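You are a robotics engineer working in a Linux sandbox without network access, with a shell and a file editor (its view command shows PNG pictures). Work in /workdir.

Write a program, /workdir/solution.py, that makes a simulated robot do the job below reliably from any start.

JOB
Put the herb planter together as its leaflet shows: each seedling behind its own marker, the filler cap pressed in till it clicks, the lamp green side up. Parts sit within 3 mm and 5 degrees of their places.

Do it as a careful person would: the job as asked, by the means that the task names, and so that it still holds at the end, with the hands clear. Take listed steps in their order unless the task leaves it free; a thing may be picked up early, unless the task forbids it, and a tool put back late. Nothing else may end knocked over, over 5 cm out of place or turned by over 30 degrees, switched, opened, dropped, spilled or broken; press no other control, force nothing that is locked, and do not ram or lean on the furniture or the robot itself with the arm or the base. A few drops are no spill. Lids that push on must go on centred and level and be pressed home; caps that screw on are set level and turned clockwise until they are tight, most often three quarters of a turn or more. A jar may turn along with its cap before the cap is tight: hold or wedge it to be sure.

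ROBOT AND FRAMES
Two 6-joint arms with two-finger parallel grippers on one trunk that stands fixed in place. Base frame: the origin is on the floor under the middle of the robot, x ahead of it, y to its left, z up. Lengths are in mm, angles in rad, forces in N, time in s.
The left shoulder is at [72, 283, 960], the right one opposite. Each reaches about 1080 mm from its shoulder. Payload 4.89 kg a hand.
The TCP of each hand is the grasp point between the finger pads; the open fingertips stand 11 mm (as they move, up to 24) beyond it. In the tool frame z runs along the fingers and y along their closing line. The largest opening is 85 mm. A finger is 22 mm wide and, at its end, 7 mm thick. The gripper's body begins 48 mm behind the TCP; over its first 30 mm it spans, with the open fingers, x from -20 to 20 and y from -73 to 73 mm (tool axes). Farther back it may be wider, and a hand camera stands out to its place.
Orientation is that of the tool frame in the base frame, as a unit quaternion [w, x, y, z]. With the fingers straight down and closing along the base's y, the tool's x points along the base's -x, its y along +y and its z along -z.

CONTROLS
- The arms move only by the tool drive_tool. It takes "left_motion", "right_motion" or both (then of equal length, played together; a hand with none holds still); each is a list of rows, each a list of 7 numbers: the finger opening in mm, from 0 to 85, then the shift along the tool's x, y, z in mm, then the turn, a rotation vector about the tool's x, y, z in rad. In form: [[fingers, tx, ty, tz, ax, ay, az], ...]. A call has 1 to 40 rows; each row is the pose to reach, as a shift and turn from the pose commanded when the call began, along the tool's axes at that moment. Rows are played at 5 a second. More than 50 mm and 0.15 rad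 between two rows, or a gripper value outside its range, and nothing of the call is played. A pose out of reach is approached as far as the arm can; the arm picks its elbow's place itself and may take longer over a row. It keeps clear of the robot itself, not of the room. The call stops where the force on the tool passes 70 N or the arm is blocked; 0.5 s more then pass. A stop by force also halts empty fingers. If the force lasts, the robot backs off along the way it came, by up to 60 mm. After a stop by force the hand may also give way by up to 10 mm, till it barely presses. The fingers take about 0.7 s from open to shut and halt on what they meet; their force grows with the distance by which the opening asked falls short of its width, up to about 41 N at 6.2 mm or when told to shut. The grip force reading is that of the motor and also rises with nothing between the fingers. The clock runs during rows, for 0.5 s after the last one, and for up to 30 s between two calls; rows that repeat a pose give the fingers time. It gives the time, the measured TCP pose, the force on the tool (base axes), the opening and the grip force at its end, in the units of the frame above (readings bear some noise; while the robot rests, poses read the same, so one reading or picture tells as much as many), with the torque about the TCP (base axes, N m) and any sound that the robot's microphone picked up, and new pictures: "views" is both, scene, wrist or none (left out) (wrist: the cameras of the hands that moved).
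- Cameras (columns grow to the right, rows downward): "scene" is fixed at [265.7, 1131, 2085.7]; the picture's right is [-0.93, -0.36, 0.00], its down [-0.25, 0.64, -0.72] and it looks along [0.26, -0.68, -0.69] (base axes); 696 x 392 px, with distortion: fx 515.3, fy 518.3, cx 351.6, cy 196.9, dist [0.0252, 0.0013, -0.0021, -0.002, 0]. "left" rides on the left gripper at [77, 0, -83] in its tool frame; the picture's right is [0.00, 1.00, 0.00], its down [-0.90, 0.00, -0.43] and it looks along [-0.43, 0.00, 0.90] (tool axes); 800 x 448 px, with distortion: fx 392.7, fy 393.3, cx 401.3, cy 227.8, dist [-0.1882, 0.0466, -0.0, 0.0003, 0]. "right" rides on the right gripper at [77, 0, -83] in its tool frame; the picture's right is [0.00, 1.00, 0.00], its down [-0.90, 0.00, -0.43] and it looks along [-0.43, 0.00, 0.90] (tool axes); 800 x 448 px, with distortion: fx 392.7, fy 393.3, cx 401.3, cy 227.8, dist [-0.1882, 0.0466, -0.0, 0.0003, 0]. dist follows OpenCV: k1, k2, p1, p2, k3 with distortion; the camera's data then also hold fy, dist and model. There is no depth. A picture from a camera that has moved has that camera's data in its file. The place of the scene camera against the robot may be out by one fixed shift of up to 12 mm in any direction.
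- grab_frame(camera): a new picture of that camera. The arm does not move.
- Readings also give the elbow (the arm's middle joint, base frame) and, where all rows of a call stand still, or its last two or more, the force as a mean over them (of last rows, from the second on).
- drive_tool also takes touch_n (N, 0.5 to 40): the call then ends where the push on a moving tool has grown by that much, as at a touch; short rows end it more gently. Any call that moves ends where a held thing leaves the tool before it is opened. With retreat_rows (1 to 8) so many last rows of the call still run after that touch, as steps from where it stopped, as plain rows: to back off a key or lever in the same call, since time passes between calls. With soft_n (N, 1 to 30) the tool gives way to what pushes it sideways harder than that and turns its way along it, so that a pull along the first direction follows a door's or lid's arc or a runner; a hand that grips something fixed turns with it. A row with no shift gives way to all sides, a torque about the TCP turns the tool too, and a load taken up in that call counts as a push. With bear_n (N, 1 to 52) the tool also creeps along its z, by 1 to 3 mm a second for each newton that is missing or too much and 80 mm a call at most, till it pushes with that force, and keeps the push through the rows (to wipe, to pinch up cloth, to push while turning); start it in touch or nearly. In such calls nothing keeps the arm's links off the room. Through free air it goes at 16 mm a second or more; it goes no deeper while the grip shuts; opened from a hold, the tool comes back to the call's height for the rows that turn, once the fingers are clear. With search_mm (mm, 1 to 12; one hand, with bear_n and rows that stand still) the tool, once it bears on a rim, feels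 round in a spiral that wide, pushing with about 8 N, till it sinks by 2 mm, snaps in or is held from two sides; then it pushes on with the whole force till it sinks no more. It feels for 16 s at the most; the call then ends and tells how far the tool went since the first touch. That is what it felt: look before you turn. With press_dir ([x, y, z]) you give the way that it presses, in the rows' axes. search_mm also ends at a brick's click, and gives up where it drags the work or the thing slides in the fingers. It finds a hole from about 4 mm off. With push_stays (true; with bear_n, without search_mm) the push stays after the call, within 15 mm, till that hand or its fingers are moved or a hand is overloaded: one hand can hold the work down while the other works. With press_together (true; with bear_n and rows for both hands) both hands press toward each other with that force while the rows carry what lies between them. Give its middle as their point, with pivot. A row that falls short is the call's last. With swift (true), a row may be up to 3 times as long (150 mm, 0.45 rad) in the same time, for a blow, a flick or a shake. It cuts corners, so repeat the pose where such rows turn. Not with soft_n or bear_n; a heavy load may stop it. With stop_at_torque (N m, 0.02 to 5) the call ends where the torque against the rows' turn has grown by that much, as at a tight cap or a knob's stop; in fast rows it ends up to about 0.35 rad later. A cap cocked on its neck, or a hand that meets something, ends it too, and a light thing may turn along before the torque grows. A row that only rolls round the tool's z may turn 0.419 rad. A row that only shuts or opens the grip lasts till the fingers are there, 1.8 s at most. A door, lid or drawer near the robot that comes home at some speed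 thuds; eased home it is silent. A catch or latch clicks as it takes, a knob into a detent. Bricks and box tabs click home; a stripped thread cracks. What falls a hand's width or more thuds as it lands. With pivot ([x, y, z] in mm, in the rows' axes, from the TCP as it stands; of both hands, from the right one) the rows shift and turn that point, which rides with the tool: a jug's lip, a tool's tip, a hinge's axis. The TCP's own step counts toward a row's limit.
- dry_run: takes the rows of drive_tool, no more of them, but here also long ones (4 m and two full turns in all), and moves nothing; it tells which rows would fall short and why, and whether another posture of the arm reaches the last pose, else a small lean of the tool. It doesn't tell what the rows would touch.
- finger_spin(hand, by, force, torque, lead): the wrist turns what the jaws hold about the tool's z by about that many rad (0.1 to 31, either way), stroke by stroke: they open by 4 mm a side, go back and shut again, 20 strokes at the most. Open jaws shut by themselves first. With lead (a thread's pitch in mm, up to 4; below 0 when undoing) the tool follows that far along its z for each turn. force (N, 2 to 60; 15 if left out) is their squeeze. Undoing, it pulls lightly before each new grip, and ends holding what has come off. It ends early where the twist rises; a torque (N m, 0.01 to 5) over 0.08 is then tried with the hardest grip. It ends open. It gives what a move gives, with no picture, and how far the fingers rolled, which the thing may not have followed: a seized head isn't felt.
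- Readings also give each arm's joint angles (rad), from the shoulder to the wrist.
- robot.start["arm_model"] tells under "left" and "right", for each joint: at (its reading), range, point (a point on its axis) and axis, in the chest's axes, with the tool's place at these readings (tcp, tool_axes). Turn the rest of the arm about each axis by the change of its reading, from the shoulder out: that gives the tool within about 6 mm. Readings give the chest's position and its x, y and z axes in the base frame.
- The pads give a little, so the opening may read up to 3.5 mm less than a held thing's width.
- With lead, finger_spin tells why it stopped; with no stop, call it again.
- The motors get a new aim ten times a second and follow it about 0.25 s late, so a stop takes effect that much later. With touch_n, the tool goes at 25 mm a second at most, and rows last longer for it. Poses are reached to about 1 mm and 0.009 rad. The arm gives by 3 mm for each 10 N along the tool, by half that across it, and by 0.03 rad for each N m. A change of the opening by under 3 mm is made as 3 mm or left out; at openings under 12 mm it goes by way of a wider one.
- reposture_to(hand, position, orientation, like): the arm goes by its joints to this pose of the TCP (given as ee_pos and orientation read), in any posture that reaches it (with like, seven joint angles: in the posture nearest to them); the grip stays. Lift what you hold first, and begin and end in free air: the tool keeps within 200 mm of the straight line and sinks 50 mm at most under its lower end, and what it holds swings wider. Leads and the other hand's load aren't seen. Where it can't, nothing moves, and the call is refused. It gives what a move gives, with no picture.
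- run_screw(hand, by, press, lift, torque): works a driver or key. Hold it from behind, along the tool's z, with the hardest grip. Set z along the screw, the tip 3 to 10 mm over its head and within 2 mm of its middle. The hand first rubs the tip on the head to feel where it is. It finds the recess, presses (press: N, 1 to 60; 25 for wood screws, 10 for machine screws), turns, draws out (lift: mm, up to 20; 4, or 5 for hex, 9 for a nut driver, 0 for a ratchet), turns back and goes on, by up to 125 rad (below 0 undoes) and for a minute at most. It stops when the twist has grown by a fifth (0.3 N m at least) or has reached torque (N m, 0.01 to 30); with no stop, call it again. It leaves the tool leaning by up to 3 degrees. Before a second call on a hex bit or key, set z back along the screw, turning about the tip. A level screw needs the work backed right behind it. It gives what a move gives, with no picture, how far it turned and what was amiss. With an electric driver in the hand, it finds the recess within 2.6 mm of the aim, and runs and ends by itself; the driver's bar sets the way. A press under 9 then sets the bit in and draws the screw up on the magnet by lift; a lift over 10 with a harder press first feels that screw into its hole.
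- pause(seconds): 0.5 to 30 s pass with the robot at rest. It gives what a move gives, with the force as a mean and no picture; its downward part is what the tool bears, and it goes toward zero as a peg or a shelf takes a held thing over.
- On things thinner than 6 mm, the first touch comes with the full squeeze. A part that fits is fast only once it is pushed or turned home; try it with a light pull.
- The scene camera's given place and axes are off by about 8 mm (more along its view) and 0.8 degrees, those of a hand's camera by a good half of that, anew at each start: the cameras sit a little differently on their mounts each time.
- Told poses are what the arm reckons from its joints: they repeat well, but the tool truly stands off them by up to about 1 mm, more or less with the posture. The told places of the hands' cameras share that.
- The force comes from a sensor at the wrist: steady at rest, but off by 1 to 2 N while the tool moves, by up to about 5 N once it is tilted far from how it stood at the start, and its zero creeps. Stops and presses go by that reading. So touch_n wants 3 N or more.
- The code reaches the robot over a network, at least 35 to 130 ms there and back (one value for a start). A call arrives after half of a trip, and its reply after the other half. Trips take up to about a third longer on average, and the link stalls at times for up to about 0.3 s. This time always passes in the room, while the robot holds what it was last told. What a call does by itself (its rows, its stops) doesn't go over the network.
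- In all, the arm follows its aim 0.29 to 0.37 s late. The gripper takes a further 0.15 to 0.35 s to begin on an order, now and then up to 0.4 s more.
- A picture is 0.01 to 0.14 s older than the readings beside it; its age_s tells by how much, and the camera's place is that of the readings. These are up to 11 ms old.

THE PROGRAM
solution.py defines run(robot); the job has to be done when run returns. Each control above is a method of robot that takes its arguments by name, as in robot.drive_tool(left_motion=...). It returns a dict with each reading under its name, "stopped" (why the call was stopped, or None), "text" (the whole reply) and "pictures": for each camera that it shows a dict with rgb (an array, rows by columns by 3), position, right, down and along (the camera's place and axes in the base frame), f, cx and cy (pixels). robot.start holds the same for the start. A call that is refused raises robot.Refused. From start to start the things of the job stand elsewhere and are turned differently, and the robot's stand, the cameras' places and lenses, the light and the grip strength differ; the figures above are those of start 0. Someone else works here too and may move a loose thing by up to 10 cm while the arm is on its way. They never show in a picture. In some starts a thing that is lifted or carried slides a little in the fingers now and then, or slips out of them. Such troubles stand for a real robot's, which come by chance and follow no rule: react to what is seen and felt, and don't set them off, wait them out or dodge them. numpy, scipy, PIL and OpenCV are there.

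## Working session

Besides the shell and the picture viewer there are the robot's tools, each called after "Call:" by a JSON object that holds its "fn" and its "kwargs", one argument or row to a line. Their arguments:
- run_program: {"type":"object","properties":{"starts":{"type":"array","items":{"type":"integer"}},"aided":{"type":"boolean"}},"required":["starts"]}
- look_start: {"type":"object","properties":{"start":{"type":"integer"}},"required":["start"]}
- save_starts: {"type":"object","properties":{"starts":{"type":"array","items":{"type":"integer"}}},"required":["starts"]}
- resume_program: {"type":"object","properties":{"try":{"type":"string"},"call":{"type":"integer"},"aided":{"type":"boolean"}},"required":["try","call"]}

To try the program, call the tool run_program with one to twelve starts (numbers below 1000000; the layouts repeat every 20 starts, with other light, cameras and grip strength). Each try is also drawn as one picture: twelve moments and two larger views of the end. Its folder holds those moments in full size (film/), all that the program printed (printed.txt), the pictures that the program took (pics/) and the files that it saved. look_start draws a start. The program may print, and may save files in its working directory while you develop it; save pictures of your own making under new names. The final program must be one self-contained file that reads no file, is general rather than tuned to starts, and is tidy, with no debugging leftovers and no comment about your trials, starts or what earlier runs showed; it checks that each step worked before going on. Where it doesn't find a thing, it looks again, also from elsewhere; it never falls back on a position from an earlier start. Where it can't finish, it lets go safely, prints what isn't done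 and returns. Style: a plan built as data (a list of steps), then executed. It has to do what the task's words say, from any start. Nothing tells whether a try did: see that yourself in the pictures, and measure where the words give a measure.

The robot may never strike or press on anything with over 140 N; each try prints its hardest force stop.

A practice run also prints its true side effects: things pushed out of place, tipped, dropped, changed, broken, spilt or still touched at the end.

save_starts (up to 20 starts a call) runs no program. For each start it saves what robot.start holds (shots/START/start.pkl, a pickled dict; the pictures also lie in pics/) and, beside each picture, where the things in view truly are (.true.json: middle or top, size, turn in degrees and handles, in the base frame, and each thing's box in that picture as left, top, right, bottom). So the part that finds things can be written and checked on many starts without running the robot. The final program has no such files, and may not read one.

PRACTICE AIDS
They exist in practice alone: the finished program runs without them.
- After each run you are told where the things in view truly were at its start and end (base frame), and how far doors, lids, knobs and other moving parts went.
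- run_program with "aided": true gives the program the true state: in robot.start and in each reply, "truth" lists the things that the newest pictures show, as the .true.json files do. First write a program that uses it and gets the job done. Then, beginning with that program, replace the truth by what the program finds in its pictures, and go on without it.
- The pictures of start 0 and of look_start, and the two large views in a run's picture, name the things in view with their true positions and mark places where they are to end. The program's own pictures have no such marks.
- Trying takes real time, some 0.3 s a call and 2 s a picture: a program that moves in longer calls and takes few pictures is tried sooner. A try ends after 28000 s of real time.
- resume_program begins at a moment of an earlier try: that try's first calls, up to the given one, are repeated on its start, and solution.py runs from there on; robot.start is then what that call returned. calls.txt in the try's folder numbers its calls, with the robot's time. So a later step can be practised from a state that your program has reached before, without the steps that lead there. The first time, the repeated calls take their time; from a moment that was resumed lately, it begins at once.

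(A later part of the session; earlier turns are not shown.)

```bash
cd /workdir; wc src/*.py dev/*.py; cat src/a_geometry.py src/b_shapes.py
```

```text
   120    435   3404 src/a_geometry.py
   325   1910  14631 src/b_shapes.py
   260   1776  14315 src/c_vision.py
   154    995   7746 src/d_arms.py
   303   1967  15381 src/e_bench.py
   530   3440  28075 src/f_steps.py
    61    226   3592 dev/base.py
     8     17    319 dev/crop.py
     5     22    285 dev/e1.py
     6     26    331 dev/e10.py
    35    121   2051 dev/e2.py
    37    125   2170 dev/e2b.py
    33    101   1655 dev/e3.py
    16     48   1055 dev/e4.py
     9     36    519 dev/e5.py
    20     53   1212 dev/e6.py
    34    102   2383 dev/e7.py
     8     19    458 dev/e8.py
    24     48   1595 dev/e9.py
    36     98   2196 dev/fit0.py
    98    807   7009 dev/hooks.py
    47    154   2627 dev/lib.py
   130    591   8859 dev/mock.py
    10     18    530 dev/refine.py
    15     63    763 dev/refit.py
    21     95   1328 dev/sf.py
     6     13    175 dev/sub.py
     6     34    329 dev/sv.py
     6     32    355 dev/t1.py
    22     69   1159 dev/t10.py
    15     41   1068 dev/t11.py
    13     73   1020 dev/t12.py
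    25    107   1431 dev/t13.py
    16     66   1007 dev/t14.py
    24     73   1278 dev/t2.py
    23     52    918 dev/t3.py
    52    191   2954 dev/t4.py
    11     45    755 dev/t5.py
    22     62   1103 dev/t6.py
    31    146   1819 dev/t7.py
    31    100   1548 dev/t8.py
    23     96   1426 dev/t9.py
  2671  14493 142834 total
"""Puts the herb planter together as its leaflet shows.

Parts are found by fitting edge models to the hand cameras' pictures, grips and
routes are chosen against a model of the hand and the table top, and each step
of PLAN is looked at before the next one begins. Lengths are in mm, forces in N,
angles in degrees unless a name says otherwise; poses are 4 x 4 matrices.
"""
from collections import Counter, namedtuple
from copy import copy
from functools import lru_cache
from itertools import product

import cv2
import numpy as np
from scipy.spatial.transform import Rotation

# ---------------------------------------------------------------- geometry

X, Y, Z = np.eye(3)


class Trouble(Exception):
    """A step did not go as planned."""


def pose(axes=np.eye(3), at=(0, 0, 0)):
    made = np.eye(4)
    made[:3, :3], made[:3, 3] = axes, at
    return made


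def shift(x=0.0, y=0.0, z=0.0):
    return pose(at=(x, y, z))


def twist(radians):
    """The pose that turns by a rotation vector."""
    return pose(cv2.Rodrigues(np.asarray(radians, float))[0])


def turn(axis, degrees):
    return twist(axis * np.radians(degrees))


def inverse(frame):
    return np.linalg.inv(frame)


def carry(frame, points):
    return np.asarray(points) @ frame[:3, :3].T + frame[:3, 3]


def unit(vectors):
    return vectors / (np.linalg.norm(vectors, axis=-1, keepdims=True) + 1e-12)


def dot(a, b):
    return np.sum(a * b, axis=-1)


def rotvec(frame):
    return Rotation.from_matrix(frame[:3, :3]).as_rotvec()


def angle(a, b):
    return np.degrees(np.arccos(np.clip(unit(a) @ unit(b), -1, 1)))


def apart(a, b):
    return np.linalg.norm(a[:3, 3] - b[:3, 3])


def turned(a, b):
    return np.degrees(np.linalg.norm(rotvec(inverse(a) @ b)))


def about(point, rotation):
    """The motion that turns about a point."""
    return shift(*point) @ rotation @ shift(*-np.asarray(point))


def swing(a, b):
    """The shortest turn from one direction to another."""
    axis = np.cross(a, b)
    return turn(unit(axis) if np.linalg.norm(axis) > 1e-9 else X, angle(a, b))


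def levelled(frame):
    return pose((swing(frame[:3, 2], Z) @ frame)[:3, :3], frame[:3, 3])


def circle(x, y, radius, count):
    """Points of a circle with their outward normals."""
    around = (np.arange(count) + 0.5) * 2 * np.pi / count
    normals = np.c_[np.cos(around), np.sin(around), np.zeros(count)]
    return np.array([x, y, 0]) + radius * normals, normals


def oblong(x, y, length, width, corner, step):
    """Points of a rectangle's straight sides with their outward normals."""
    points, normals = [], []
    for normal, out, run in ((X, length, width), (-X, length, width),
                             (Y, width, length), (-Y, width, length)):
        half = run / 2 - corner
        for along in np.linspace(-half, half, max(1, int(2 * half / step)) + 2)[1:-1]:
            points.append([x, y, 0] + normal * out / 2 + np.cross(Z, normal) * along)
            normals.append(normal)
    return np.array(points), np.array(normals)


def hole(outline):
    return outline[0], -outline[1]


def box_points(low, high, step):
    """Points on the faces of a box."""
    counts = [int(np.ceil((b - a) / step)) + 1 for a, b in zip(low, high)]
    grid = np.stack(np.meshgrid(*map(np.linspace, low, high, counts)), -1).reshape(-1, 3)
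    return grid[(np.isclose(grid, low) | np.isclose(grid, high)).any(axis=1)]


# ---------------------------------------------------------------- the parts

class Shape:
    """A part's edges, colours and bulk. The origin is the middle of its top, z is up."""

    def __init__(self, height, stands, socket=0, lies=(), rounded=False, half_turn=False):
        self.height = height
        self.stands = stands        # heights of its foot over the table, as it is laid out
        self.socket = socket        # how far its holder on a board comes up its side
        self.lies = lies            # how far its z may lean, about its x, once it has fallen
        self.rounded = rounded      # the same all round its z
        self.half_turn = half_turn  # the same after half a turn about its z
        self.creases = np.zeros((0, 17))
        self.limbs = np.zeros((0, 3))
        self.patches = []
        self.solids = []
        self.leafy = False          # its last solid is foliage, which hides little
        self.skin = np.zeros((0, 3))

    def crease(self, points, along, face, other, out, weight, fall):
        """Edges between two faces; weight counts where both show, fall is 1 if it darkens outward."""
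        columns = [np.broadcast_to(c, (len(points), 3)) for c in (points, along, face, other, out)]
        rows = np.column_stack(columns + [np.full(len(points), v) for v in (weight, fall)])
        self.creases = np.vstack([self.creases, rows])

    def rim(self, outline, z, face=Z, weight=0.5, fall=0):
        points, normals = outline
        self.crease(points + z * Z, np.cross(Z, normals), face, normals, normals, weight, fall)

    def paint(self, outline, z, face=None, fall=0):
        points, normals = outline
        face, out = (normals, -Z) if face is None else (face, normals)
        self.crease(points + z * Z, np.cross(Z, normals), face, face, out, 1, fall)

    def corners(self, length, width, heights):
        for a in (-1, 1):
            for b in (-1, 1):
                points = np.array([[a * length / 2, b * width / 2, z] for z in heights])
                self.crease(points, Z, b * Y, a * X, a * X, 0, 0)

    def block(self, length, width, top, foot, x=0, y=0, corner=0, taper=0):
        self.solids.append((x, y, length / 2, width / 2, corner, top, foot, taper))
        points = box_points((x - length / 2, y - width / 2, foot),
                            (x + length / 2, y + width / 2, top), max(9, length / 14))
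        self.skin = np.vstack([self.skin, points])

    def rod(self, radius, top, foot, foot_radius=None, x=0, y=0, step=None):
        """A cylinder or cone; with step its outline is looked for in pictures too."""
        taper = 0 if foot_radius is None else (radius - foot_radius) / (top - foot)
        self.solids.append((x, y, radius, radius, radius, top, foot, taper))
        for z in np.linspace(top, foot, int((top - foot) / 12) + 2):
            ring = circle(x, y, radius - taper * (top - z), 10)[0] + z * Z
            self.skin = np.vstack([self.skin, ring])
        if step:
            z = np.arange(top - step / 2, foot, -step)
            rows = np.c_[z, radius - taper * (top - z), np.full(len(z), taper)]
            self.limbs = np.vstack([self.limbs, rows])

    def colour(self, name, points, normals):
        self.patches.append((name, np.asarray(points, float),
                             np.broadcast_to(normals, np.shape(points))))

    def resting(self, lean, yaw):
        """Its pose with its middle over the origin and its lowest point at height zero."""
        at = turn(Z, yaw) @ lean @ shift(z=self.height / 2)
        return shift(z=-carry(at, self.skin)[:, 2].min()) @ at

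    def distance(self, points, within, opaque=False):
        """How far points lie outside the part; beyond within, it is at least what is told."""
        rough = np.maximum(self.skin.min(axis=0) - points, points - self.skin.max(axis=0)).max(axis=-1)
        close = rough < within
        if close.any():
            px, py, pz = points[close].T
            solids = self.solids[:-1] if opaque and self.leafy else self.solids
            x, y, half_x, half_y, corner, top, foot, taper = np.array(solids).T[..., None]
            a, b = abs(px - x) - half_x + corner, abs(py - y) - half_y + corner
            side = np.hypot(np.maximum(a, 0), np.maximum(b, 0)) + np.minimum(np.maximum(a, b), 0)
            side += taper * (top - np.clip(pz, foot, top)) - corner
            ends = np.maximum(pz - top, foot - pz)
            outside = np.hypot(np.maximum(side, 0), np.maximum(ends, 0))
            rough[close] = (outside + np.minimum(np.maximum(side, ends), 0)).min(axis=0)
        return rough

    def edges(self, eye):
        """Edge points that face an eye: place, direction, outward way, weight and fall."""
        points, along, face, other, out = (self.creases[:, k:k + 3] for k in range(0, 15, 3))
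        sight = unit(eye - points)
        a, b = dot(sight, face), dot(sight, other)
        most, least = np.maximum(a, b), np.minimum(a, b)
        weight = np.where(least < 0, most > 0, (least > 0.3) * self.creases[:, 15])
        rows = [np.column_stack([points, along, out, weight, self.creases[:, 16]])]
        z, radius, taper = self.limbs.T
        cosine = (radius + taper * (eye[2] - z)) / max(np.hypot(*eye[:2]), 1e-6)
        for way in (-1, 1):
            around = np.arctan2(eye[1], eye[0]) + way * np.arccos(np.clip(cosine, -1, 1))
            out = np.c_[np.cos(around), np.sin(around), 0 * z]
            rows.append(np.column_stack([out * radius[:, None] + z[:, None] * Z,
                                         unit(Z + out * taper[:, None]), out,
                                         abs(cosine) < 0.95, 0 * z]))
        rows = np.vstack(rows)
        rows = rows[rows[:, 9] > 0]
        return rows[:, :3], rows[:, 3:6], rows[:, 6:9], rows[:, 9], rows[:, 10]


BOARD = 8.0
CUP_PITCH, CUP_ROW, SLOT_ROW, POST_SPAN = 72.0, 12.0, -40.0, 131.0
FLOAT_AT, CAP_AT = (-120.0, -32.0), (121.0, -31.0)


def trough_shape():
    shape = Shape(75, [0])
    shape.rim(oblong(0, 0, 300.2, 119.9, 16, 9), -0.9, weight=0, fall=1)
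    shape.rim(hole(oblong(0, 0, 290.5, 110.3, 16, 12)), -0.9, weight=0, fall=1)
    for side in (-1, 1):
        shape.rim(hole(circle(side * POST_SPAN, CUP_ROW, 7.2, 20)), -0.7, weight=0, fall=1)
        shape.rim(circle(side * POST_SPAN, CUP_ROW, 12.8, 16), -0.7, weight=0, fall=1)
        shape.rod(12.5, 0, -75, x=side * POST_SPAN, y=CUP_ROW)
        shape.block(300, 4, 0, -75, y=side * 58)
        shape.block(4, 120, 0, -75, x=side * 148)
    shape.rim(hole(circle(*FLOAT_AT, 14.15, 24)), -35.5, weight=0, fall=1)
    shape.rim(circle(*FLOAT_AT, 17.7, 24), -35.5, weight=0, fall=1)
    shape.rod(17.5, -35.5, -75, x=FLOAT_AT[0], y=FLOAT_AT[1])
    shape.block(300, 120, -70, -75)
    shape.colour('pale', oblong(0, 0, 270, 90, 0, 40)[0], Z)
    return shape


def deck_shape():
    shape = Shape(16, [14])
    outline = oblong(0, 0, 300, 120, 16, 8)
    shape.rim(outline, 0, weight=0)
    shape.rim(outline, -10, face=-Z, weight=0)
    holes = [circle(*FLOAT_AT, 8.27, 14), circle(*CAP_AT, 13.77, 20)]
    holes += [circle(side * POST_SPAN, CUP_ROW, 7.9, 14) for side in (-1, 1)]
    for column in (-CUP_PITCH, 0, CUP_PITCH):
        holes += [circle(column, CUP_ROW, 23.58, 28), oblong(column, SLOT_ROW, 12.76, 4.76, 0.8, 1.8)]
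    for outline in holes:
        shape.rim(hole(outline), 0, fall=1)
    shape.block(300, 120, 0, -10, corner=14)
    shape.block(290, 110, -10, -16)
    shape.colour('wood', oblong(0, 0, 280, 105, 0, 35)[0], Z)
    return shape


def lamp_shape():
    shape = Shape(16, [20], half_turn=True)
    outline = oblong(0, 0, 292, 36, 13, 7)
    shape.rim(outline, 0, weight=0, fall=1)
    shape.rim(outline, -16, face=-Z, weight=0)
    shape.paint(oblong(0, 0, 160.6, 21.6, 0, 3), 0, face=Z, fall=-1)
    for side in (-1, 1):
        shape.rim(hole(circle(side * POST_SPAN, 0, 5.1, 14)), 0, fall=1)
    shape.block(292, 36, 0, -16, corner=13)
    shape.colour('green', oblong(0, 0, 140, 10, 0, 20)[0], Z)
    return shape


def float_shape():
    shape = Shape(106, [BOARD, 0], socket=10, lies=(94,), rounded=True)
    shape.rod(3, 0, -5, 6)
    shape.rod(6, -5, -68, step=3)
    shape.rod(6, -68, -75, 13)
    shape.rod(13, -75, -106, step=3)
    shape.rim(circle(0, 0, 3, 8), 0, weight=0)
    shape.paint(circle(0, 0, 6, 12), -68)
    shape.rim(circle(0, 0, 13, 20), -75, weight=0.3)
    shape.rim(circle(0, 0, 13, 20), -105, face=-Z, weight=0)
    points, normals = circle(0, 0, 4, 5)
    for z in (-15, -30, -45, -60):
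        shape.colour('orange', points + z * Z, normals)
    shape.colour('pale', 2.5 * points - 82 * Z, normals)
    return shape


def post_shape():
    shape = Shape(199, [BOARD], socket=26, lies=(90,), rounded=True)
    shape.rod(2, 0, -5, 4.4)
    shape.rod(4.4, -5, -19, step=3)
    shape.rod(7, -19, -199, step=4)
    shape.rim(circle(0, 0, 7, 14), -19)
    shape.rim(circle(0, 0, 7, 40), -197, face=-Z, weight=0)
    return shape


def cup_shape():
    shape = Shape(55, [BOARD, 0], socket=8, lies=(77, 180), rounded=True)
    shape.rod(28, 0, -10, step=3.3)
    shape.rod(22.7, -10, -55, 17.5, step=5)
    shape.rim(circle(0, 0, 28, 36), 0)
    shape.rim(hole(circle(0, 0, 20.5, 30)), 0, weight=0.7)
    shape.rim(circle(0, 0, 28, 36), -10, face=-Z, weight=0)
    shape.rim(circle(0, 0, 17.5, 20), -55, face=-Z, weight=0.3)
    points, normals = circle(0, 0, 27, 12)
    shape.colour('slate', points - 5 * Z, normals)
    shape.colour('slate', points * 0.9, Z)
    return shape


def seedling_shape(band):
    shape = Shape(68, [BOARD, 0], socket=14, lies=(85,), rounded=True)
    shape.rod(17.5, 0, -22, step=2.5)
    shape.rod(17, -22, -68, 13, step=6)
    shape.rod(20, 42, 8, 9)
    shape.leafy = True
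    shape.rim(circle(0, 0, 17.5, 30), 0, weight=1)
    shape.paint(circle(0, 0, 17.5, 30), -22)
    points, normals = circle(0, 0, 17.5, 16)
    for z in (-5, -17):
        shape.colour(band, points + z * Z, normals)
    return shape


def marker_shape(tint):
    shape = Shape(50, [10], socket=22, lies=(90,), half_turn=True)
    shape.block(38, 3, 0, -26)
    shape.block(12, 3, -26, -50)
    points, normals = oblong(0, 0, 38, 3, 0.4, 0.7)
    kept = (normals[:, 0] != 0) | (np.arange(len(points)) % 3 == 0)
    shape.rim((points[kept], normals[kept]), 0, weight=0.3)
    kept &= abs(points[:, 0]) > 7
    shape.rim((points[kept], normals[kept]), -26, face=-Z, weight=0)
    shape.corners(38, 3, np.arange(-2, -25, -2.5))
    shape.corners(12, 3, np.arange(-28, -44, -2))
    shape.rim(oblong(0, 0, 4, 3, 0.4, 0.5), -50, face=-Z, weight=0)
    for side in (-1, 1):
        shape.colour(tint, [[x, 1.5 * side, z] for x in (-14, -5, 5, 14) for z in (-4, -22)], side * Y)
    shape.colour(tint, [[x, 0, 0] for x in (-14, -5, 5, 14)], Z)
    return shape


def cap_shape():
    shape = Shape(19, [BOARD, 0], socket=6, lies=(180, 90), rounded=True)
    shape.rod(16, 0, -2, 18)
    shape.rod(18, -2, -12.5, step=3)
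    shape.rod(13.5, -12.5, -19)
    shape.rim(circle(0, 0, 16, 36), 0)
    shape.rim(circle(0, 0, 18, 36), -12.5, face=-Z, weight=0)
    shape.colour('blue', circle(0, 0, 12, 8)[0], Z)
    shape.colour('blue', circle(0, 0, 16, 8)[0] - 12.5 * Z, -Z)
    points, normals = circle(0, 0, 18, 8)
    shape.colour('blue', points - 7 * Z, normals)
    return shape


def leaflet_shape():
    """The standing leaflet, from the middle of its lower edge; it leans back along y."""
    shape = Shape(0, [0])
    lean = turn(X, 60)
    points, normals = oblong(0, 155, 425, 310, 0, 14)
    face, out = lean[:3, 2], normals @ lean[:3, :3].T
    shape.crease(carry(lean, points), np.cross(face, out), face, face, out, 1, 0)
    for z in range(0, 270, 30):
        shape.block(425, 200 - 0.58 * z, z + 30, z, y=100 + 0.29 * z)
    shape.colour('pale', carry(lean, oblong(0, 155, 410, 295, 0, 50)[0]), face)
    return shape


def holder_shape():
    """What a part stands in on its board."""
    shape = Shape(30, [], rounded=True)
    shape.rod(19, 0, -30)
    return shape


HERBS = {'sage': 'purple', 'dill': 'yellow', 'mint': 'red'}
SHAPES = {'trough': trough_shape(), 'deck': deck_shape(), 'lamp': lamp_shape(),
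          'float': float_shape(), 'post': post_shape(), 'cup': cup_shape(), 'cap': cap_shape(),
          'leaflet': leaflet_shape(), 'holder': holder_shape(),
          **{f'{herb} seedling': seedling_shape(tint) for herb, tint in HERBS.items()},
          **{f'{herb} marker': marker_shape(tint) for herb, tint in HERBS.items()}}


class Thing:
    """A part on the table: what it is and where it was last seen."""

    def __init__(self, kind, at=None):
        self.kind, self.shape, self.at = kind, SHAPES[kind], at
        self.family = kind.split()[-1]
        self.home = None       # where it was last picked up
        self.fitted = False    # it is a part of the planter now
        self.doubtful = False  # it has to be looked for before anything else is done

    def distance(self, points, within=0, opaque=False):
        return self.shape.distance(carry(inverse(self.at), points), within, opaque)

    @property
    def middle(self):
        return self.at[:3, 3] - self.at[:3, 2] * self.shape.height / 2

    @property
    def skin(self):
        return carry(self.at, self.shape.skin)


# ---------------------------------------------------------------- the hand

DOWN = pose(np.diag([-1.0, 1.0, -1.0]))
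LENS = shift(76.8, 0, -83) @ turn(Y, -25.48) @ turn(Z, 90)
HAND_BODY = [((-20, -38, -78), (20, 38, -48)), ((-38, -40, -150), (38, 40, -78)),
             ((55, -24, -128), (103, 24, -74)), ((-58, -24, -110), (-28, 24, -74))]


def fingertip(opening):
    """How far the fingertips stand beyond the TCP."""
    return np.sqrt(57 ** 2 - (opening / 2 - 5.3) ** 2) - 32.3


def finger_boxes(opening):
    """Both fingers as boxes, the pads and their backs first."""
    tip, inner = fingertip(opening), opening / 2
    one = [((-11, inner, tip - 38), (11, inner + 7, tip)),
           ((-7.5, inner + 7, tip - 38), (7.5, inner + 13, tip - 7)),
           ((-14, inner + 4, tip - 58), (14, inner + 24, tip - 38)),
           ((-18, inner * 0.8 + 4, tip - 72), (18, inner * 0.8 + 37, tip - 54)),
           ((-18, 8, -80), (18, inner * 0.4 + 58, tip - 70))]
    return [box for a, b in one for box in ((a, b), ((a[0], -b[1], a[2]), (b[0], -a[1], b[2])))]


@lru_cache(maxsize=None)
def hand_points(opening):
    """Points on the pads, on the fingers' links and on the hand's body."""
    boxes = finger_boxes(opening)
    return [np.vstack([box_points(*box, step) for box in group])
            for group, step in ((boxes[:4], 7.5), (boxes[4:], 14), (HAND_BODY, 16))]
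```

```bash
cd /workdir; cat src/c_vision.py src/d_arms.py
```

```text
# ---------------------------------------------------------------- seeing

# Ranges of hue (degrees), saturation and brightness; a colour may have several.
COLOURS = {'blue': [(198, 230, 0.38, 1, 35, 999)], 'purple': [(243, 295, 0.2, 1, 30, 999)],
           'red': [(345, 13, 0.35, 1, 35, 999)], 'yellow': [(37, 64, 0.33, 1, 40, 999)],
           'orange': [(14, 34, 0.55, 1, 60, 999)], 'green': [(90, 142, 0.18, 1, 50, 999)],
           'wood': [(14, 48, 0.2, 0.8, 50, 999)], 'pale': [(0, 360, 0, 0.36, 60, 999)],
           'white': [(0, 360, 0, 0.12, 238, 999)], 'grey': [(0, 360, 0, 0.2, 0, 999)],
           'slate': [(195, 330, 0, 0.26, 0, 165), (0, 360, 0, 0.09, 0, 165), (0, 360, 0, 0.4, 0, 38)]}
WIDE, HIGH, FOCUS = 1020, 580, 393.0
CENTRE = np.array([WIDE / 2, HIGH / 2])
SIGHT = 580.0


@lru_cache(maxsize=None)
def lens_map(f, fy, cx, cy, dist):
    told = np.array([[f, 0, cx], [0, fy, cy], [0, 0, 1]])
    ideal = np.array([[FOCUS, 0, CENTRE[0]], [0, FOCUS, CENTRE[1]], [0, 0, 1]])
    return cv2.initUndistortRectifyMap(told, np.array(dist), None, ideal, (WIDE, HIGH), cv2.CV_32FC1)


class View:
    """A hand camera's picture without distortion, and where it was taken."""

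    def __init__(self, picture, arm):
        self.arm = arm
        u, v = lens_map(picture['f'], picture['fy'], picture['cx'], picture['cy'], tuple(picture['dist']))
        rgb = np.ascontiguousarray(picture['rgb'])
        self.rgb = cv2.remap(rgb, u, v, cv2.INTER_CUBIC, borderMode=cv2.BORDER_REPLICATE)
        self.smooth = cv2.GaussianBlur(self.rgb.astype(np.float32), (0, 0), 0.7)
        a, _, b = np.linalg.svd(np.column_stack([picture[k] for k in ('right', 'down', 'along')]))
        self.tool = pose(a @ b @ LENS[:3, :3].T, arm.at[:3, 3])
        self.opening = arm.width
        self.free = ((u > 3) & (u < rgb.shape[1] - 4) & (v > 3) & (v < rgb.shape[0] - 4)).astype(np.uint8)
        self.free[[0, -1]] = self.free[:, [0, -1]] = 0
        self.cache = {}

    @property
    def eye(self):
        return self.tool @ LENS @ self.arm.mount

    def in_tool_frame(self):
        """The same picture, with places told from the tool."""
        view = copy(self)
        view.tool = np.eye(4)
        return view

    def project(self, points):
        local = carry(inverse(self.eye), points)
        return CENTRE + FOCUS * local[..., :2] / np.maximum(local[..., 2:], 1)

    def shows(self, points, things=()):
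        """Which points lie in the picture, hidden neither by the fingers nor by things."""
        seen = lookup(self.free, self.project(points)) > 0
        eye, tool = self.eye[:3, 3], inverse(self.tool)
        start, end = carry(tool, eye), carry(tool, points)
        for low, high in finger_boxes(self.opening):
            with np.errstate(divide='ignore', invalid='ignore'):
                a, b = (np.subtract(low, 0.7) - start) / (end - start), (np.add(high, 0.7) - start) / (end - start)
            seen &= np.minimum(a, b).max(axis=-1) > np.minimum(np.maximum(a, b).min(axis=-1), 1)
        if things:
            sight = points[:, None] + unit(eye - points)[:, None] * np.arange(2.5, 110, 2.5)[:, None]
            for thing in things:
                near = thing.distance(sight[:, sight.shape[1] // 2]) < 56
                seen[near] &= thing.distance(sight[near], opaque=True).min(axis=1, initial=0) > -0.8
        return seen

    def beside_fingers(self):
        if 'beside' not in self.cache:
            mask = self.free.copy()
            for box in finger_boxes(self.opening):
                corners = self.project(carry(self.tool, box_points(*box, 200)))
                cv2.fillConvexPoly(mask, cv2.convexHull(np.clip(corners, -4000, 4000).astype(np.int32)), 0)
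            self.cache['beside'] = mask
        return self.cache['beside']

    def coloured(self, name):
        if 'hsv' not in self.cache:
            balanced = cv2.GaussianBlur(self.smooth * self.arm.balance, (0, 0), 0.8)
            self.cache['hsv'] = cv2.split(cv2.cvtColor(balanced.astype(np.float32), cv2.COLOR_RGB2HSV))
        if name not in self.cache:
            hue, saturation, value = self.cache['hsv']
            self.cache[name] = np.any([((hue - first) % 360 <= ((last - first) % 360 or 360))
                                       & (saturation >= dull) & (saturation <= vivid)
                                       & (value >= dark) & (value <= bright)
                                       for first, last, dull, vivid, dark, bright in COLOURS[name]], axis=0)
        return self.cache[name]

    def telling(self, name):
        """The pixels that speak for or against a colour; those washed out by glare do not."""
        if ('telling', name) not in self.cache:
            glare = cv2.blur(self.coloured('white').astype(np.float32), (31, 31)) > 0.15
            self.cache['telling', name] = self.coloured(name) | ~(glare & self.coloured('grey'))
        return self.cache['telling', name]

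    def covers(self, points):
        """Whether any of the points lies in the picture, near enough to make out a part."""
        near = np.linalg.norm(points - self.eye[:3, 3], axis=1) < SIGHT
        return (near & (lookup(self.free, self.project(points)) > 0)).any()

    def grain(self, coarse):
        """The edges' directions as doubled angles, spread over some pixels."""
        if coarse not in self.cache:
            light = np.log(cv2.GaussianBlur(self.smooth, (0, 0), 0.6 * coarse) + 25)
            gx, gy = cv2.Sobel(light, -1, 1, 0) / 8, cv2.Sobel(light, -1, 0, 1) / 8
            field = np.mean((gx + 1j * gy) ** 2, axis=2)
            field = field / (abs(field) + (0.03 / coarse) ** 2) * self.beside_fingers()
            spread = [cv2.GaussianBlur(part.astype(np.float32), (0, 0), 1.2 * coarse)
                      for part in (field.real, field.imag)]
            self.cache[coarse] = (spread[0] + 1j * spread[1]).astype(np.complex64)
        return self.cache[coarse]


def lookup(image, pixels):
    u = np.clip(pixels[..., 0] + 0.5, 0, WIDE - 1).astype(np.int32)
    v = np.clip(pixels[..., 1] + 0.5, 0, HIGH - 1).astype(np.int32)
    return image.ravel()[v * WIDE + u]


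def placed_edges(view, shape, at):
    points, along, out, weight, fall = shape.edges(carry(inverse(at), view.eye[:3, 3]))
    return carry(at, points), along @ at[:3, :3].T, out @ at[:3, :3].T, weight, fall


def colour_share(view, shape, at, shifts, things=None):
    """For each shift of a pose: how many of its patches have their colour, and how many show."""
    right, shown = np.zeros(len(shifts)), np.zeros(len(shifts))
    for name, points, normals in shape.patches:
        points = carry(at, points)
        points = points[dot(unit(view.eye[:3, 3] - points), normals @ at[:3, :3].T) > 0.15]
        if things is not None:
            points = points[view.shows(points, things)]
        pixels = view.project(points + shifts[:, None])
        free = lookup(view.telling(name), pixels) * (lookup(view.beside_fingers(), pixels) if things is None else 1)
        right += (lookup(view.coloured(name), pixels) * free).sum(axis=1)
        shown += free.sum(axis=1)
    return right, shown


def likeness(views, shape, at, shifts, step):
    """A rough score for each shift of a pose, good to about step mm."""
    right, shown = np.sum([colour_share(view, shape, at, shifts) for view in views], axis=0)
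    colours = (right + 0.2) / (shown + 1) if shape.patches else np.ones(len(shifts))
    worth = colours > 0.4
    total, count = np.zeros(worth.sum()), np.zeros(worth.sum())
    for view in views if worth.any() else ():
        points, along, _, weight, _ = placed_edges(view, shape, at)
        some = slice(None, None, 1 + len(points) // 90)
        points, along, weight = points[some], along[some], weight[some]
        way = (view.project(points + along) - view.project(points)) @ [1, 1j]
        normal = -np.conj(way ** 2) / (abs(way) ** 2 + 1e-9)
        coarse = int(np.clip(round(step * FOCUS / apart(view.eye, at) / 3.5), 1, 4))
        pixels = view.project(points + shifts[worth, None])
        total += (lookup(view.grain(coarse), pixels) * normal).real @ weight
        count += (lookup(view.beside_fingers(), pixels) + 0.5 / len(views)) @ weight
    scores = np.zeros(len(shifts))
    scores[worth] = total / (count + 1e-6) * np.sqrt(colours[worth])
    return scores


def find_edges(view, shape, at, things, span):
    """Looks across each model edge for the picture's edge, up to span pixels away."""
    found = placed_edges(view, shape, at)
    seen = view.shows(found[0], things)
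    points, along, out, weight, fall = (column[seen] for column in found)
    pixels = view.project(points)
    way = unit(view.project(points + 0.3 * along) - pixels)
    normal = way[:, ::-1] * [-1, 1]
    normal *= np.where(dot(normal, view.project(points + 0.3 * out) - pixels) < 0, -1, 1)[:, None]
    if not len(points):
        return points, normal, pixels, weight, weight
    across = np.arange(-span - 1.5, span + 1.6, 0.5)
    lines = pixels[:, None] + normal[:, None] * across[:, None]
    profile = sum(cv2.remap(view.smooth, (lines + k * way[:, None]).astype(np.float32), None, cv2.INTER_CUBIC,
                            borderMode=cv2.BORDER_REPLICATE) for k in (-1.5, 0, 1.5)) / 3
    slope, across = profile[:, 2:] - profile[:, :-2], across[2:-2]
    steep = np.sqrt(np.mean(slope ** 2, axis=2)) * (fall[:, None] * slope.sum(axis=2) <= 0)
    before, here, after = steep[:, :-2], steep[:, 1:-1], steep[:, 2:]
    peaks = np.sqrt(here) * (here >= before) * (here > after) * np.exp(-0.5 * (across / span) ** 2)
    best = np.arange(len(points)), peaks.argmax(axis=1)
    a, b, c = before[best], here[best], after[best]
    offset = across[best[1]] + np.clip(0.25 * (a - c) / np.minimum(a - 2 * b + c, -1e-6), -0.25, 0.25)
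    clear = (peaks[best] > 0) * np.clip((b - 1.5) / (2 + 0.05 * profile.mean(axis=(1, 2))), 0, 1)
    return points, normal, pixels + normal * offset[:, None], weight, clear


Fit = namedtuple('Fit', 'at edges colours count mount')


def fit(views, kind, guess, freedom, things=(), reach=3.0, frame=None, calibrate=False):
    """Moves a pose till the model's edges lie on the pictures' edges.

    freedom holds the likely errors (three turns, three shifts) about the axes of frame.
    With calibrate the camera's seat on the hand is fitted as well. The result tells the
    share of the edges in view that were met, that of the colours, and how much was in view.
    """
    frame = pose(at=guess[:3, 3]) if frame is None else frame
    arm, mount = views[0].arm, views[0].arm.mount
    scale = np.r_[np.radians(freedom[:3]), freedom[3:], np.array([0.01] * 3 + [5] * 3) * calibrate]
    shape, state, at = SHAPES[kind], np.zeros(12), guess
    for share in (1, 0.7, 0.45, 0.25, 0.1, 0):
        spans = [max(2.0, share * reach * FOCUS / apart(view.eye, at)) for view in views]
        found = [find_edges(view, shape, at, [Thing(kind, at), *things], span) for view, span in zip(views, spans)]
        local = [carry(inverse(at), edges[0]) for edges in found]
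        for _ in range(4):
            normal_matrix, gradient, misses = np.eye(12), state.copy(), []
            for view, span, points, (_, normal, target, weight, clear) in zip(views, spans, local, found):
                points, eye = carry(at, points), view.eye
                seen = carry(inverse(eye), points)
                miss = dot(view.project(points) - target, normal)
                pull = np.c_[normal, -dot(normal, seen[:, :2]) / seen[:, 2]] * FOCUS / seen[:, 2:]
                base_pull = pull @ eye[:3, :3].T
                rows = np.c_[np.cross(points - frame[:3, 3], base_pull) @ frame[:3, :3],
                             base_pull @ frame[:3, :3], -np.cross(seen, pull), -pull] * scale
                trust = weight * clear / (1 + (miss / (0.25 * span)) ** 2) / (0.4 * span) ** 2
                normal_matrix += rows.T @ (rows * trust[:, None])
                gradient += rows.T @ (trust * miss)
                misses.append(miss * min(1.0, apart(eye, at) / 200))
            state -= np.linalg.solve(normal_matrix, gradient)
            move = state * scale
            at = frame @ shift(*move[3:6]) @ twist(move[:3]) @ inverse(frame) @ guess
            if calibrate:
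                arm.mount = mount @ shift(*move[9:]) @ twist(move[6:9])
    weight, clear = (np.concatenate([edges[k] for edges in found]) for k in (3, 4))
    met = (abs(np.concatenate(misses)) < 0.9) * np.minimum(2 * clear, 1)
    right, shown = np.sum([colour_share(view, shape, at, np.zeros((1, 3)), list(things)) for view in views],
                          axis=0)[:, 0]
    fitted, arm.mount = arm.mount, mount
    if shape.rounded:
        at = pose((swing(guess[:3, 2], at[:3, 2]) @ guess)[:3, :3], at[:3, 3])
    return Fit(at, weight @ met / (weight.sum() + 3), (right + 0.7) / (shown + 1), weight.sum(), fitted)


def search(views, shape, stances, low, high, step, most=8):
    """The likeliest poses of a shape, each one of the stances moved within a rectangle."""
    tile = step * 20
    hits = []
    for x, y in product(np.arange(low[0], high[0], tile), np.arange(low[1], high[1], tile)):
        grid = np.meshgrid(np.arange(x, min(x + tile, high[0]), step),
                           np.arange(y, min(y + tile, high[1]), step), [0])
        places = np.stack(grid, -1).reshape(-1, 3)
        middle = places.mean(axis=0)
        near = [view for view in views if view.covers(carry(shift(*middle) @ stances[0], shape.skin))]
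        if shape.patches:
            name, points, _ = shape.patches[0]
            spread = (places[::3, None] + carry(stances[0], points[::2])).reshape(-1, 3)
            if not any(lookup(view.coloured(name) & (view.free > 0), view.project(spread)).mean() > 0.004
                       for view in near):
                continue
        for stance in stances if near else ():
            scores = likeness(near, shape, shift(*middle) @ stance, places - middle, step)
            hits.append((scores.max(), shift(*places[scores.argmax()]) @ stance))
    best = []
    for score, at in sorted(hits, key=lambda hit: -hit[0]):
        if score < 0.1 or len(best) == most:
            break
        if all(apart(at, other) > 14 or turned(at, other) > 40 for other in best):
            best.append(at)
    return best

# ---------------------------------------------------------------- the arms

OPEN = 85.0
Posture = namedtuple('Posture', 'slack roll pan aslant bones')


class Arm:
    """One arm with its hand, its camera and what it holds."""

    def __init__(self, robot, side):
        self.robot, self.side = robot, side
        self.sign = 1 if side == 'left' else -1
        self.shoulder = np.array([60.0, 420.0 * self.sign, 960.0])
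        self.mount, self.balance = np.eye(4), np.ones(3)
        self.calibrated = False
        self.opening = OPEN
        self.grip = None     # the grip in use, from the approach till the hand is clear again
        self.load = None     # the thing in the hand
        self.gripped = None  # its pose in the tool's frame as it was taken
        self.hold = None     # that pose as it was last seen
        self.taken_at = 0    # the opening as it was taken
        self.setbacks = 0    # troubles since it was taken
        self.misses = 0      # how many of them were failures to get it in
        self.sounds = ''     # what was heard since then
        self.read(robot.start)
        self.aim = self.at

    def read(self, reply):
        w, x, y, z = reply[f'{self.side}_orientation']
        self.at = pose(Rotation.from_quat([x, y, z, w]).as_matrix(), reply[f'{self.side}_ee_pos'])
        self.width = reply[f'{self.side}_grip_width']
        self.span = self.width + 0.1 * reply[f'{self.side}_finger_force']  # between the pads, which give
        self.sounds += str(reply.get('heard') or '')
        self.reply = reply
        if self.load:
            self.load.at = self.at @ self.hold

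    def posture(self, tool):
        """The reach left at a pose, the turns of the last and the first joint, how far the tool
        leans out of the arm's plane, and points in the links."""
        along = tool[:3, 2]
        wrist = tool[:3, 3] - 242 * along
        x, y, _ = wrist - self.shoulder
        pan = np.arctan2(y, x) + self.sign * np.arcsin(134 / max(np.hypot(x, y), 135))
        left = np.array([-np.sin(pan), np.cos(pan), 0])
        pivot = unit(np.cross(along, left))
        knee = wrist - 100 * pivot
        end = knee + 134 * self.sign * left
        span, line = np.linalg.norm(end - self.shoulder), unit(end - self.shoulder)
        near = (span ** 2 + 425 ** 2 - 392 ** 2) / (2 * span)
        elbow = self.shoulder + near * line + np.sqrt(max(425 ** 2 - near ** 2, 0)) * np.cross(line, left)
        roll = np.arctan2(-tool[:3, 0] @ np.cross(pivot, along), -tool[:3, 0] @ pivot)
        bones = [a + np.arange(count)[:, None] / count * (b - a) for a, b, count in (
            (wrist + 50 * along, wrist, 1), (wrist, knee, 3), (knee, end, 3), (end, elbow, 9))]
        return Posture(817 - span, np.degrees(roll), np.degrees(pan), 90 - angle(along, left), np.vstack(bones))

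    def reaches(self, tool, spare=4):
        if angle(tool[:3, 2], -Z) > 80 - spare:
            return False
        posture = self.posture(tool)
        return spare <= posture.slack < 520 and abs(posture.roll) < 170 - spare and abs(posture.aslant) < 62 - spare

    def drawn_in(self, tool, by=0):
        """A pose moved toward the shoulder by so much, or as far as it takes to reach it."""
        toward = unit((self.shoulder - tool[:3, 3]) * [1, 1, 0])
        while by < 400 and self.posture(shift(*toward * by) @ tool).slack < 4:
            by += 8
        return shift(*toward * by) @ tool

    def bearing(self, tool):
        """A pose's place, its turn about the upright as the last joint is wound, and its lean after that."""
        level, posture = swing(tool[:3, 2], -Z) @ tool, self.posture(tool)
        yaw = np.degrees(np.arctan2(-level[1, 0], -level[0, 0]))
        yaw += 360 * round((posture.pan + posture.roll - yaw) / 360)
        return np.r_[tool[:3, 3], yaw, rotvec(turn(Z, -yaw) @ tool @ inverse(DOWN))]

    def line(self, start, goal, stride, swivel=6, eased=False):
        """Poses on the way to a goal; what hangs upright at both ends stays upright."""
        a, b = self.bearing(start), self.bearing(goal)
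        turning = abs(b[3] - a[3]) + np.degrees(np.linalg.norm(b[4:] - a[4:]))
        steps = max(apart(start, goal) / stride, turning / swivel, 0.1) * (1.5 if eased else 1)
        shares = np.linspace(0, 1, int(np.ceil(steps)) + 1)[1:]
        if eased:
            shares = shares ** 2 * (3 - 2 * shares)
        return [shift(*c[:3]) @ turn(Z, c[3]) @ twist(c[4:]) @ DOWN for c in a + shares[:, None] * (b - a)]

    def drive(self, poses, views='none', **guards):
        """Plays poses as rows. Tells why it was stopped, if it was."""
        while poses:
            count = min([40] + [k for k, tool in enumerate(poses) if k and turned(self.aim, tool) > 150])
            played, poses = poses[:count], poses[count:]
            steps = [inverse(self.aim) @ tool for tool in played]
            rows = [[float(value) for value in (self.opening, *step[:3, 3], *rotvec(step))] for step in steps]
            try:
                self.read(self.robot.drive_tool(**{f'{self.side}_motion': rows},
                                                views='none' if poses else views, **guards))
            except self.robot.Refused as refusal:
                raise Trouble(f'a move of the {self.side} arm was refused: {refusal}') from None
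            astray = apart(played[-1], self.at) > 4 or turned(played[-1], self.at) > 2
            self.aim = self.at if astray or self.reply['stopped'] else played[-1]
            if self.reply['stopped']:
                return self.reply['stopped']
        return None

    def move(self, *goals, look=False):
        """Goes through free air by straight lines, and takes a picture at the end if asked."""
        for corners in (goals, goals[-1:]):
            poses = [self.aim]
            for goal in corners:
                poses += self.line(poses[-1], goal, 35 if self.load else 45, eased=True)
            stopped = self.drive(poses[1:] + poses[-1:], views='wrist' if look else 'none')
            if stopped:
                raise Trouble(f'the {self.side} arm was {stopped}')
            if self.aim is not self.at:
                break
        if apart(self.at, goals[-1]) > 8:
            raise Trouble(f'the {self.side} arm fell short')
        if len(poses) > 3:
            self.aim = shift(*0.6 * (self.at[:3, 3] - self.aim[:3, 3])) @ self.aim
        return View(self.reply['pictures'][self.side], self) if look else None

    def look(self):
        return View(self.robot.grab_frame(camera=self.side)['pictures'][self.side], self)

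    def trim(self, goal, within=0.25):
        """Goes to a pose close by, making up for what the arm lags behind its aim."""
        for _ in range(3):
            self.move(shift(*self.aim[:3, 3] - self.at[:3, 3]) @ goal)
            if apart(self.at, goal) < within:
                break

    def feel(self, way, stride, force=5):
        """Goes straight by so much, or till it touches something. Tells why it stopped, if it did."""
        start, was = self.aim, self.at[:3, 3]
        stopped = self.drive(self.line(start, shift(*way) @ start, stride), touch_n=force)
        if touched(stopped):
            self.aim = shift(*unit(way) * (unit(way) @ (self.at[:3, 3] - was))) @ start
        return stopped

    def push(self, force, **search):
        """Presses straight down on what it touches."""
        self.drive([self.aim] * 6, bear_n=force, press_dir=[float(-v) for v in self.aim[2, :3]], **search)
        self.aim = self.at

    def fingers(self, opening):
        self.opening = opening
        for _ in range(3):
            if not self.drive([self.aim] * 4):
                break


def touched(stopped):
    return 'as was asked' in (stopped or '')
```

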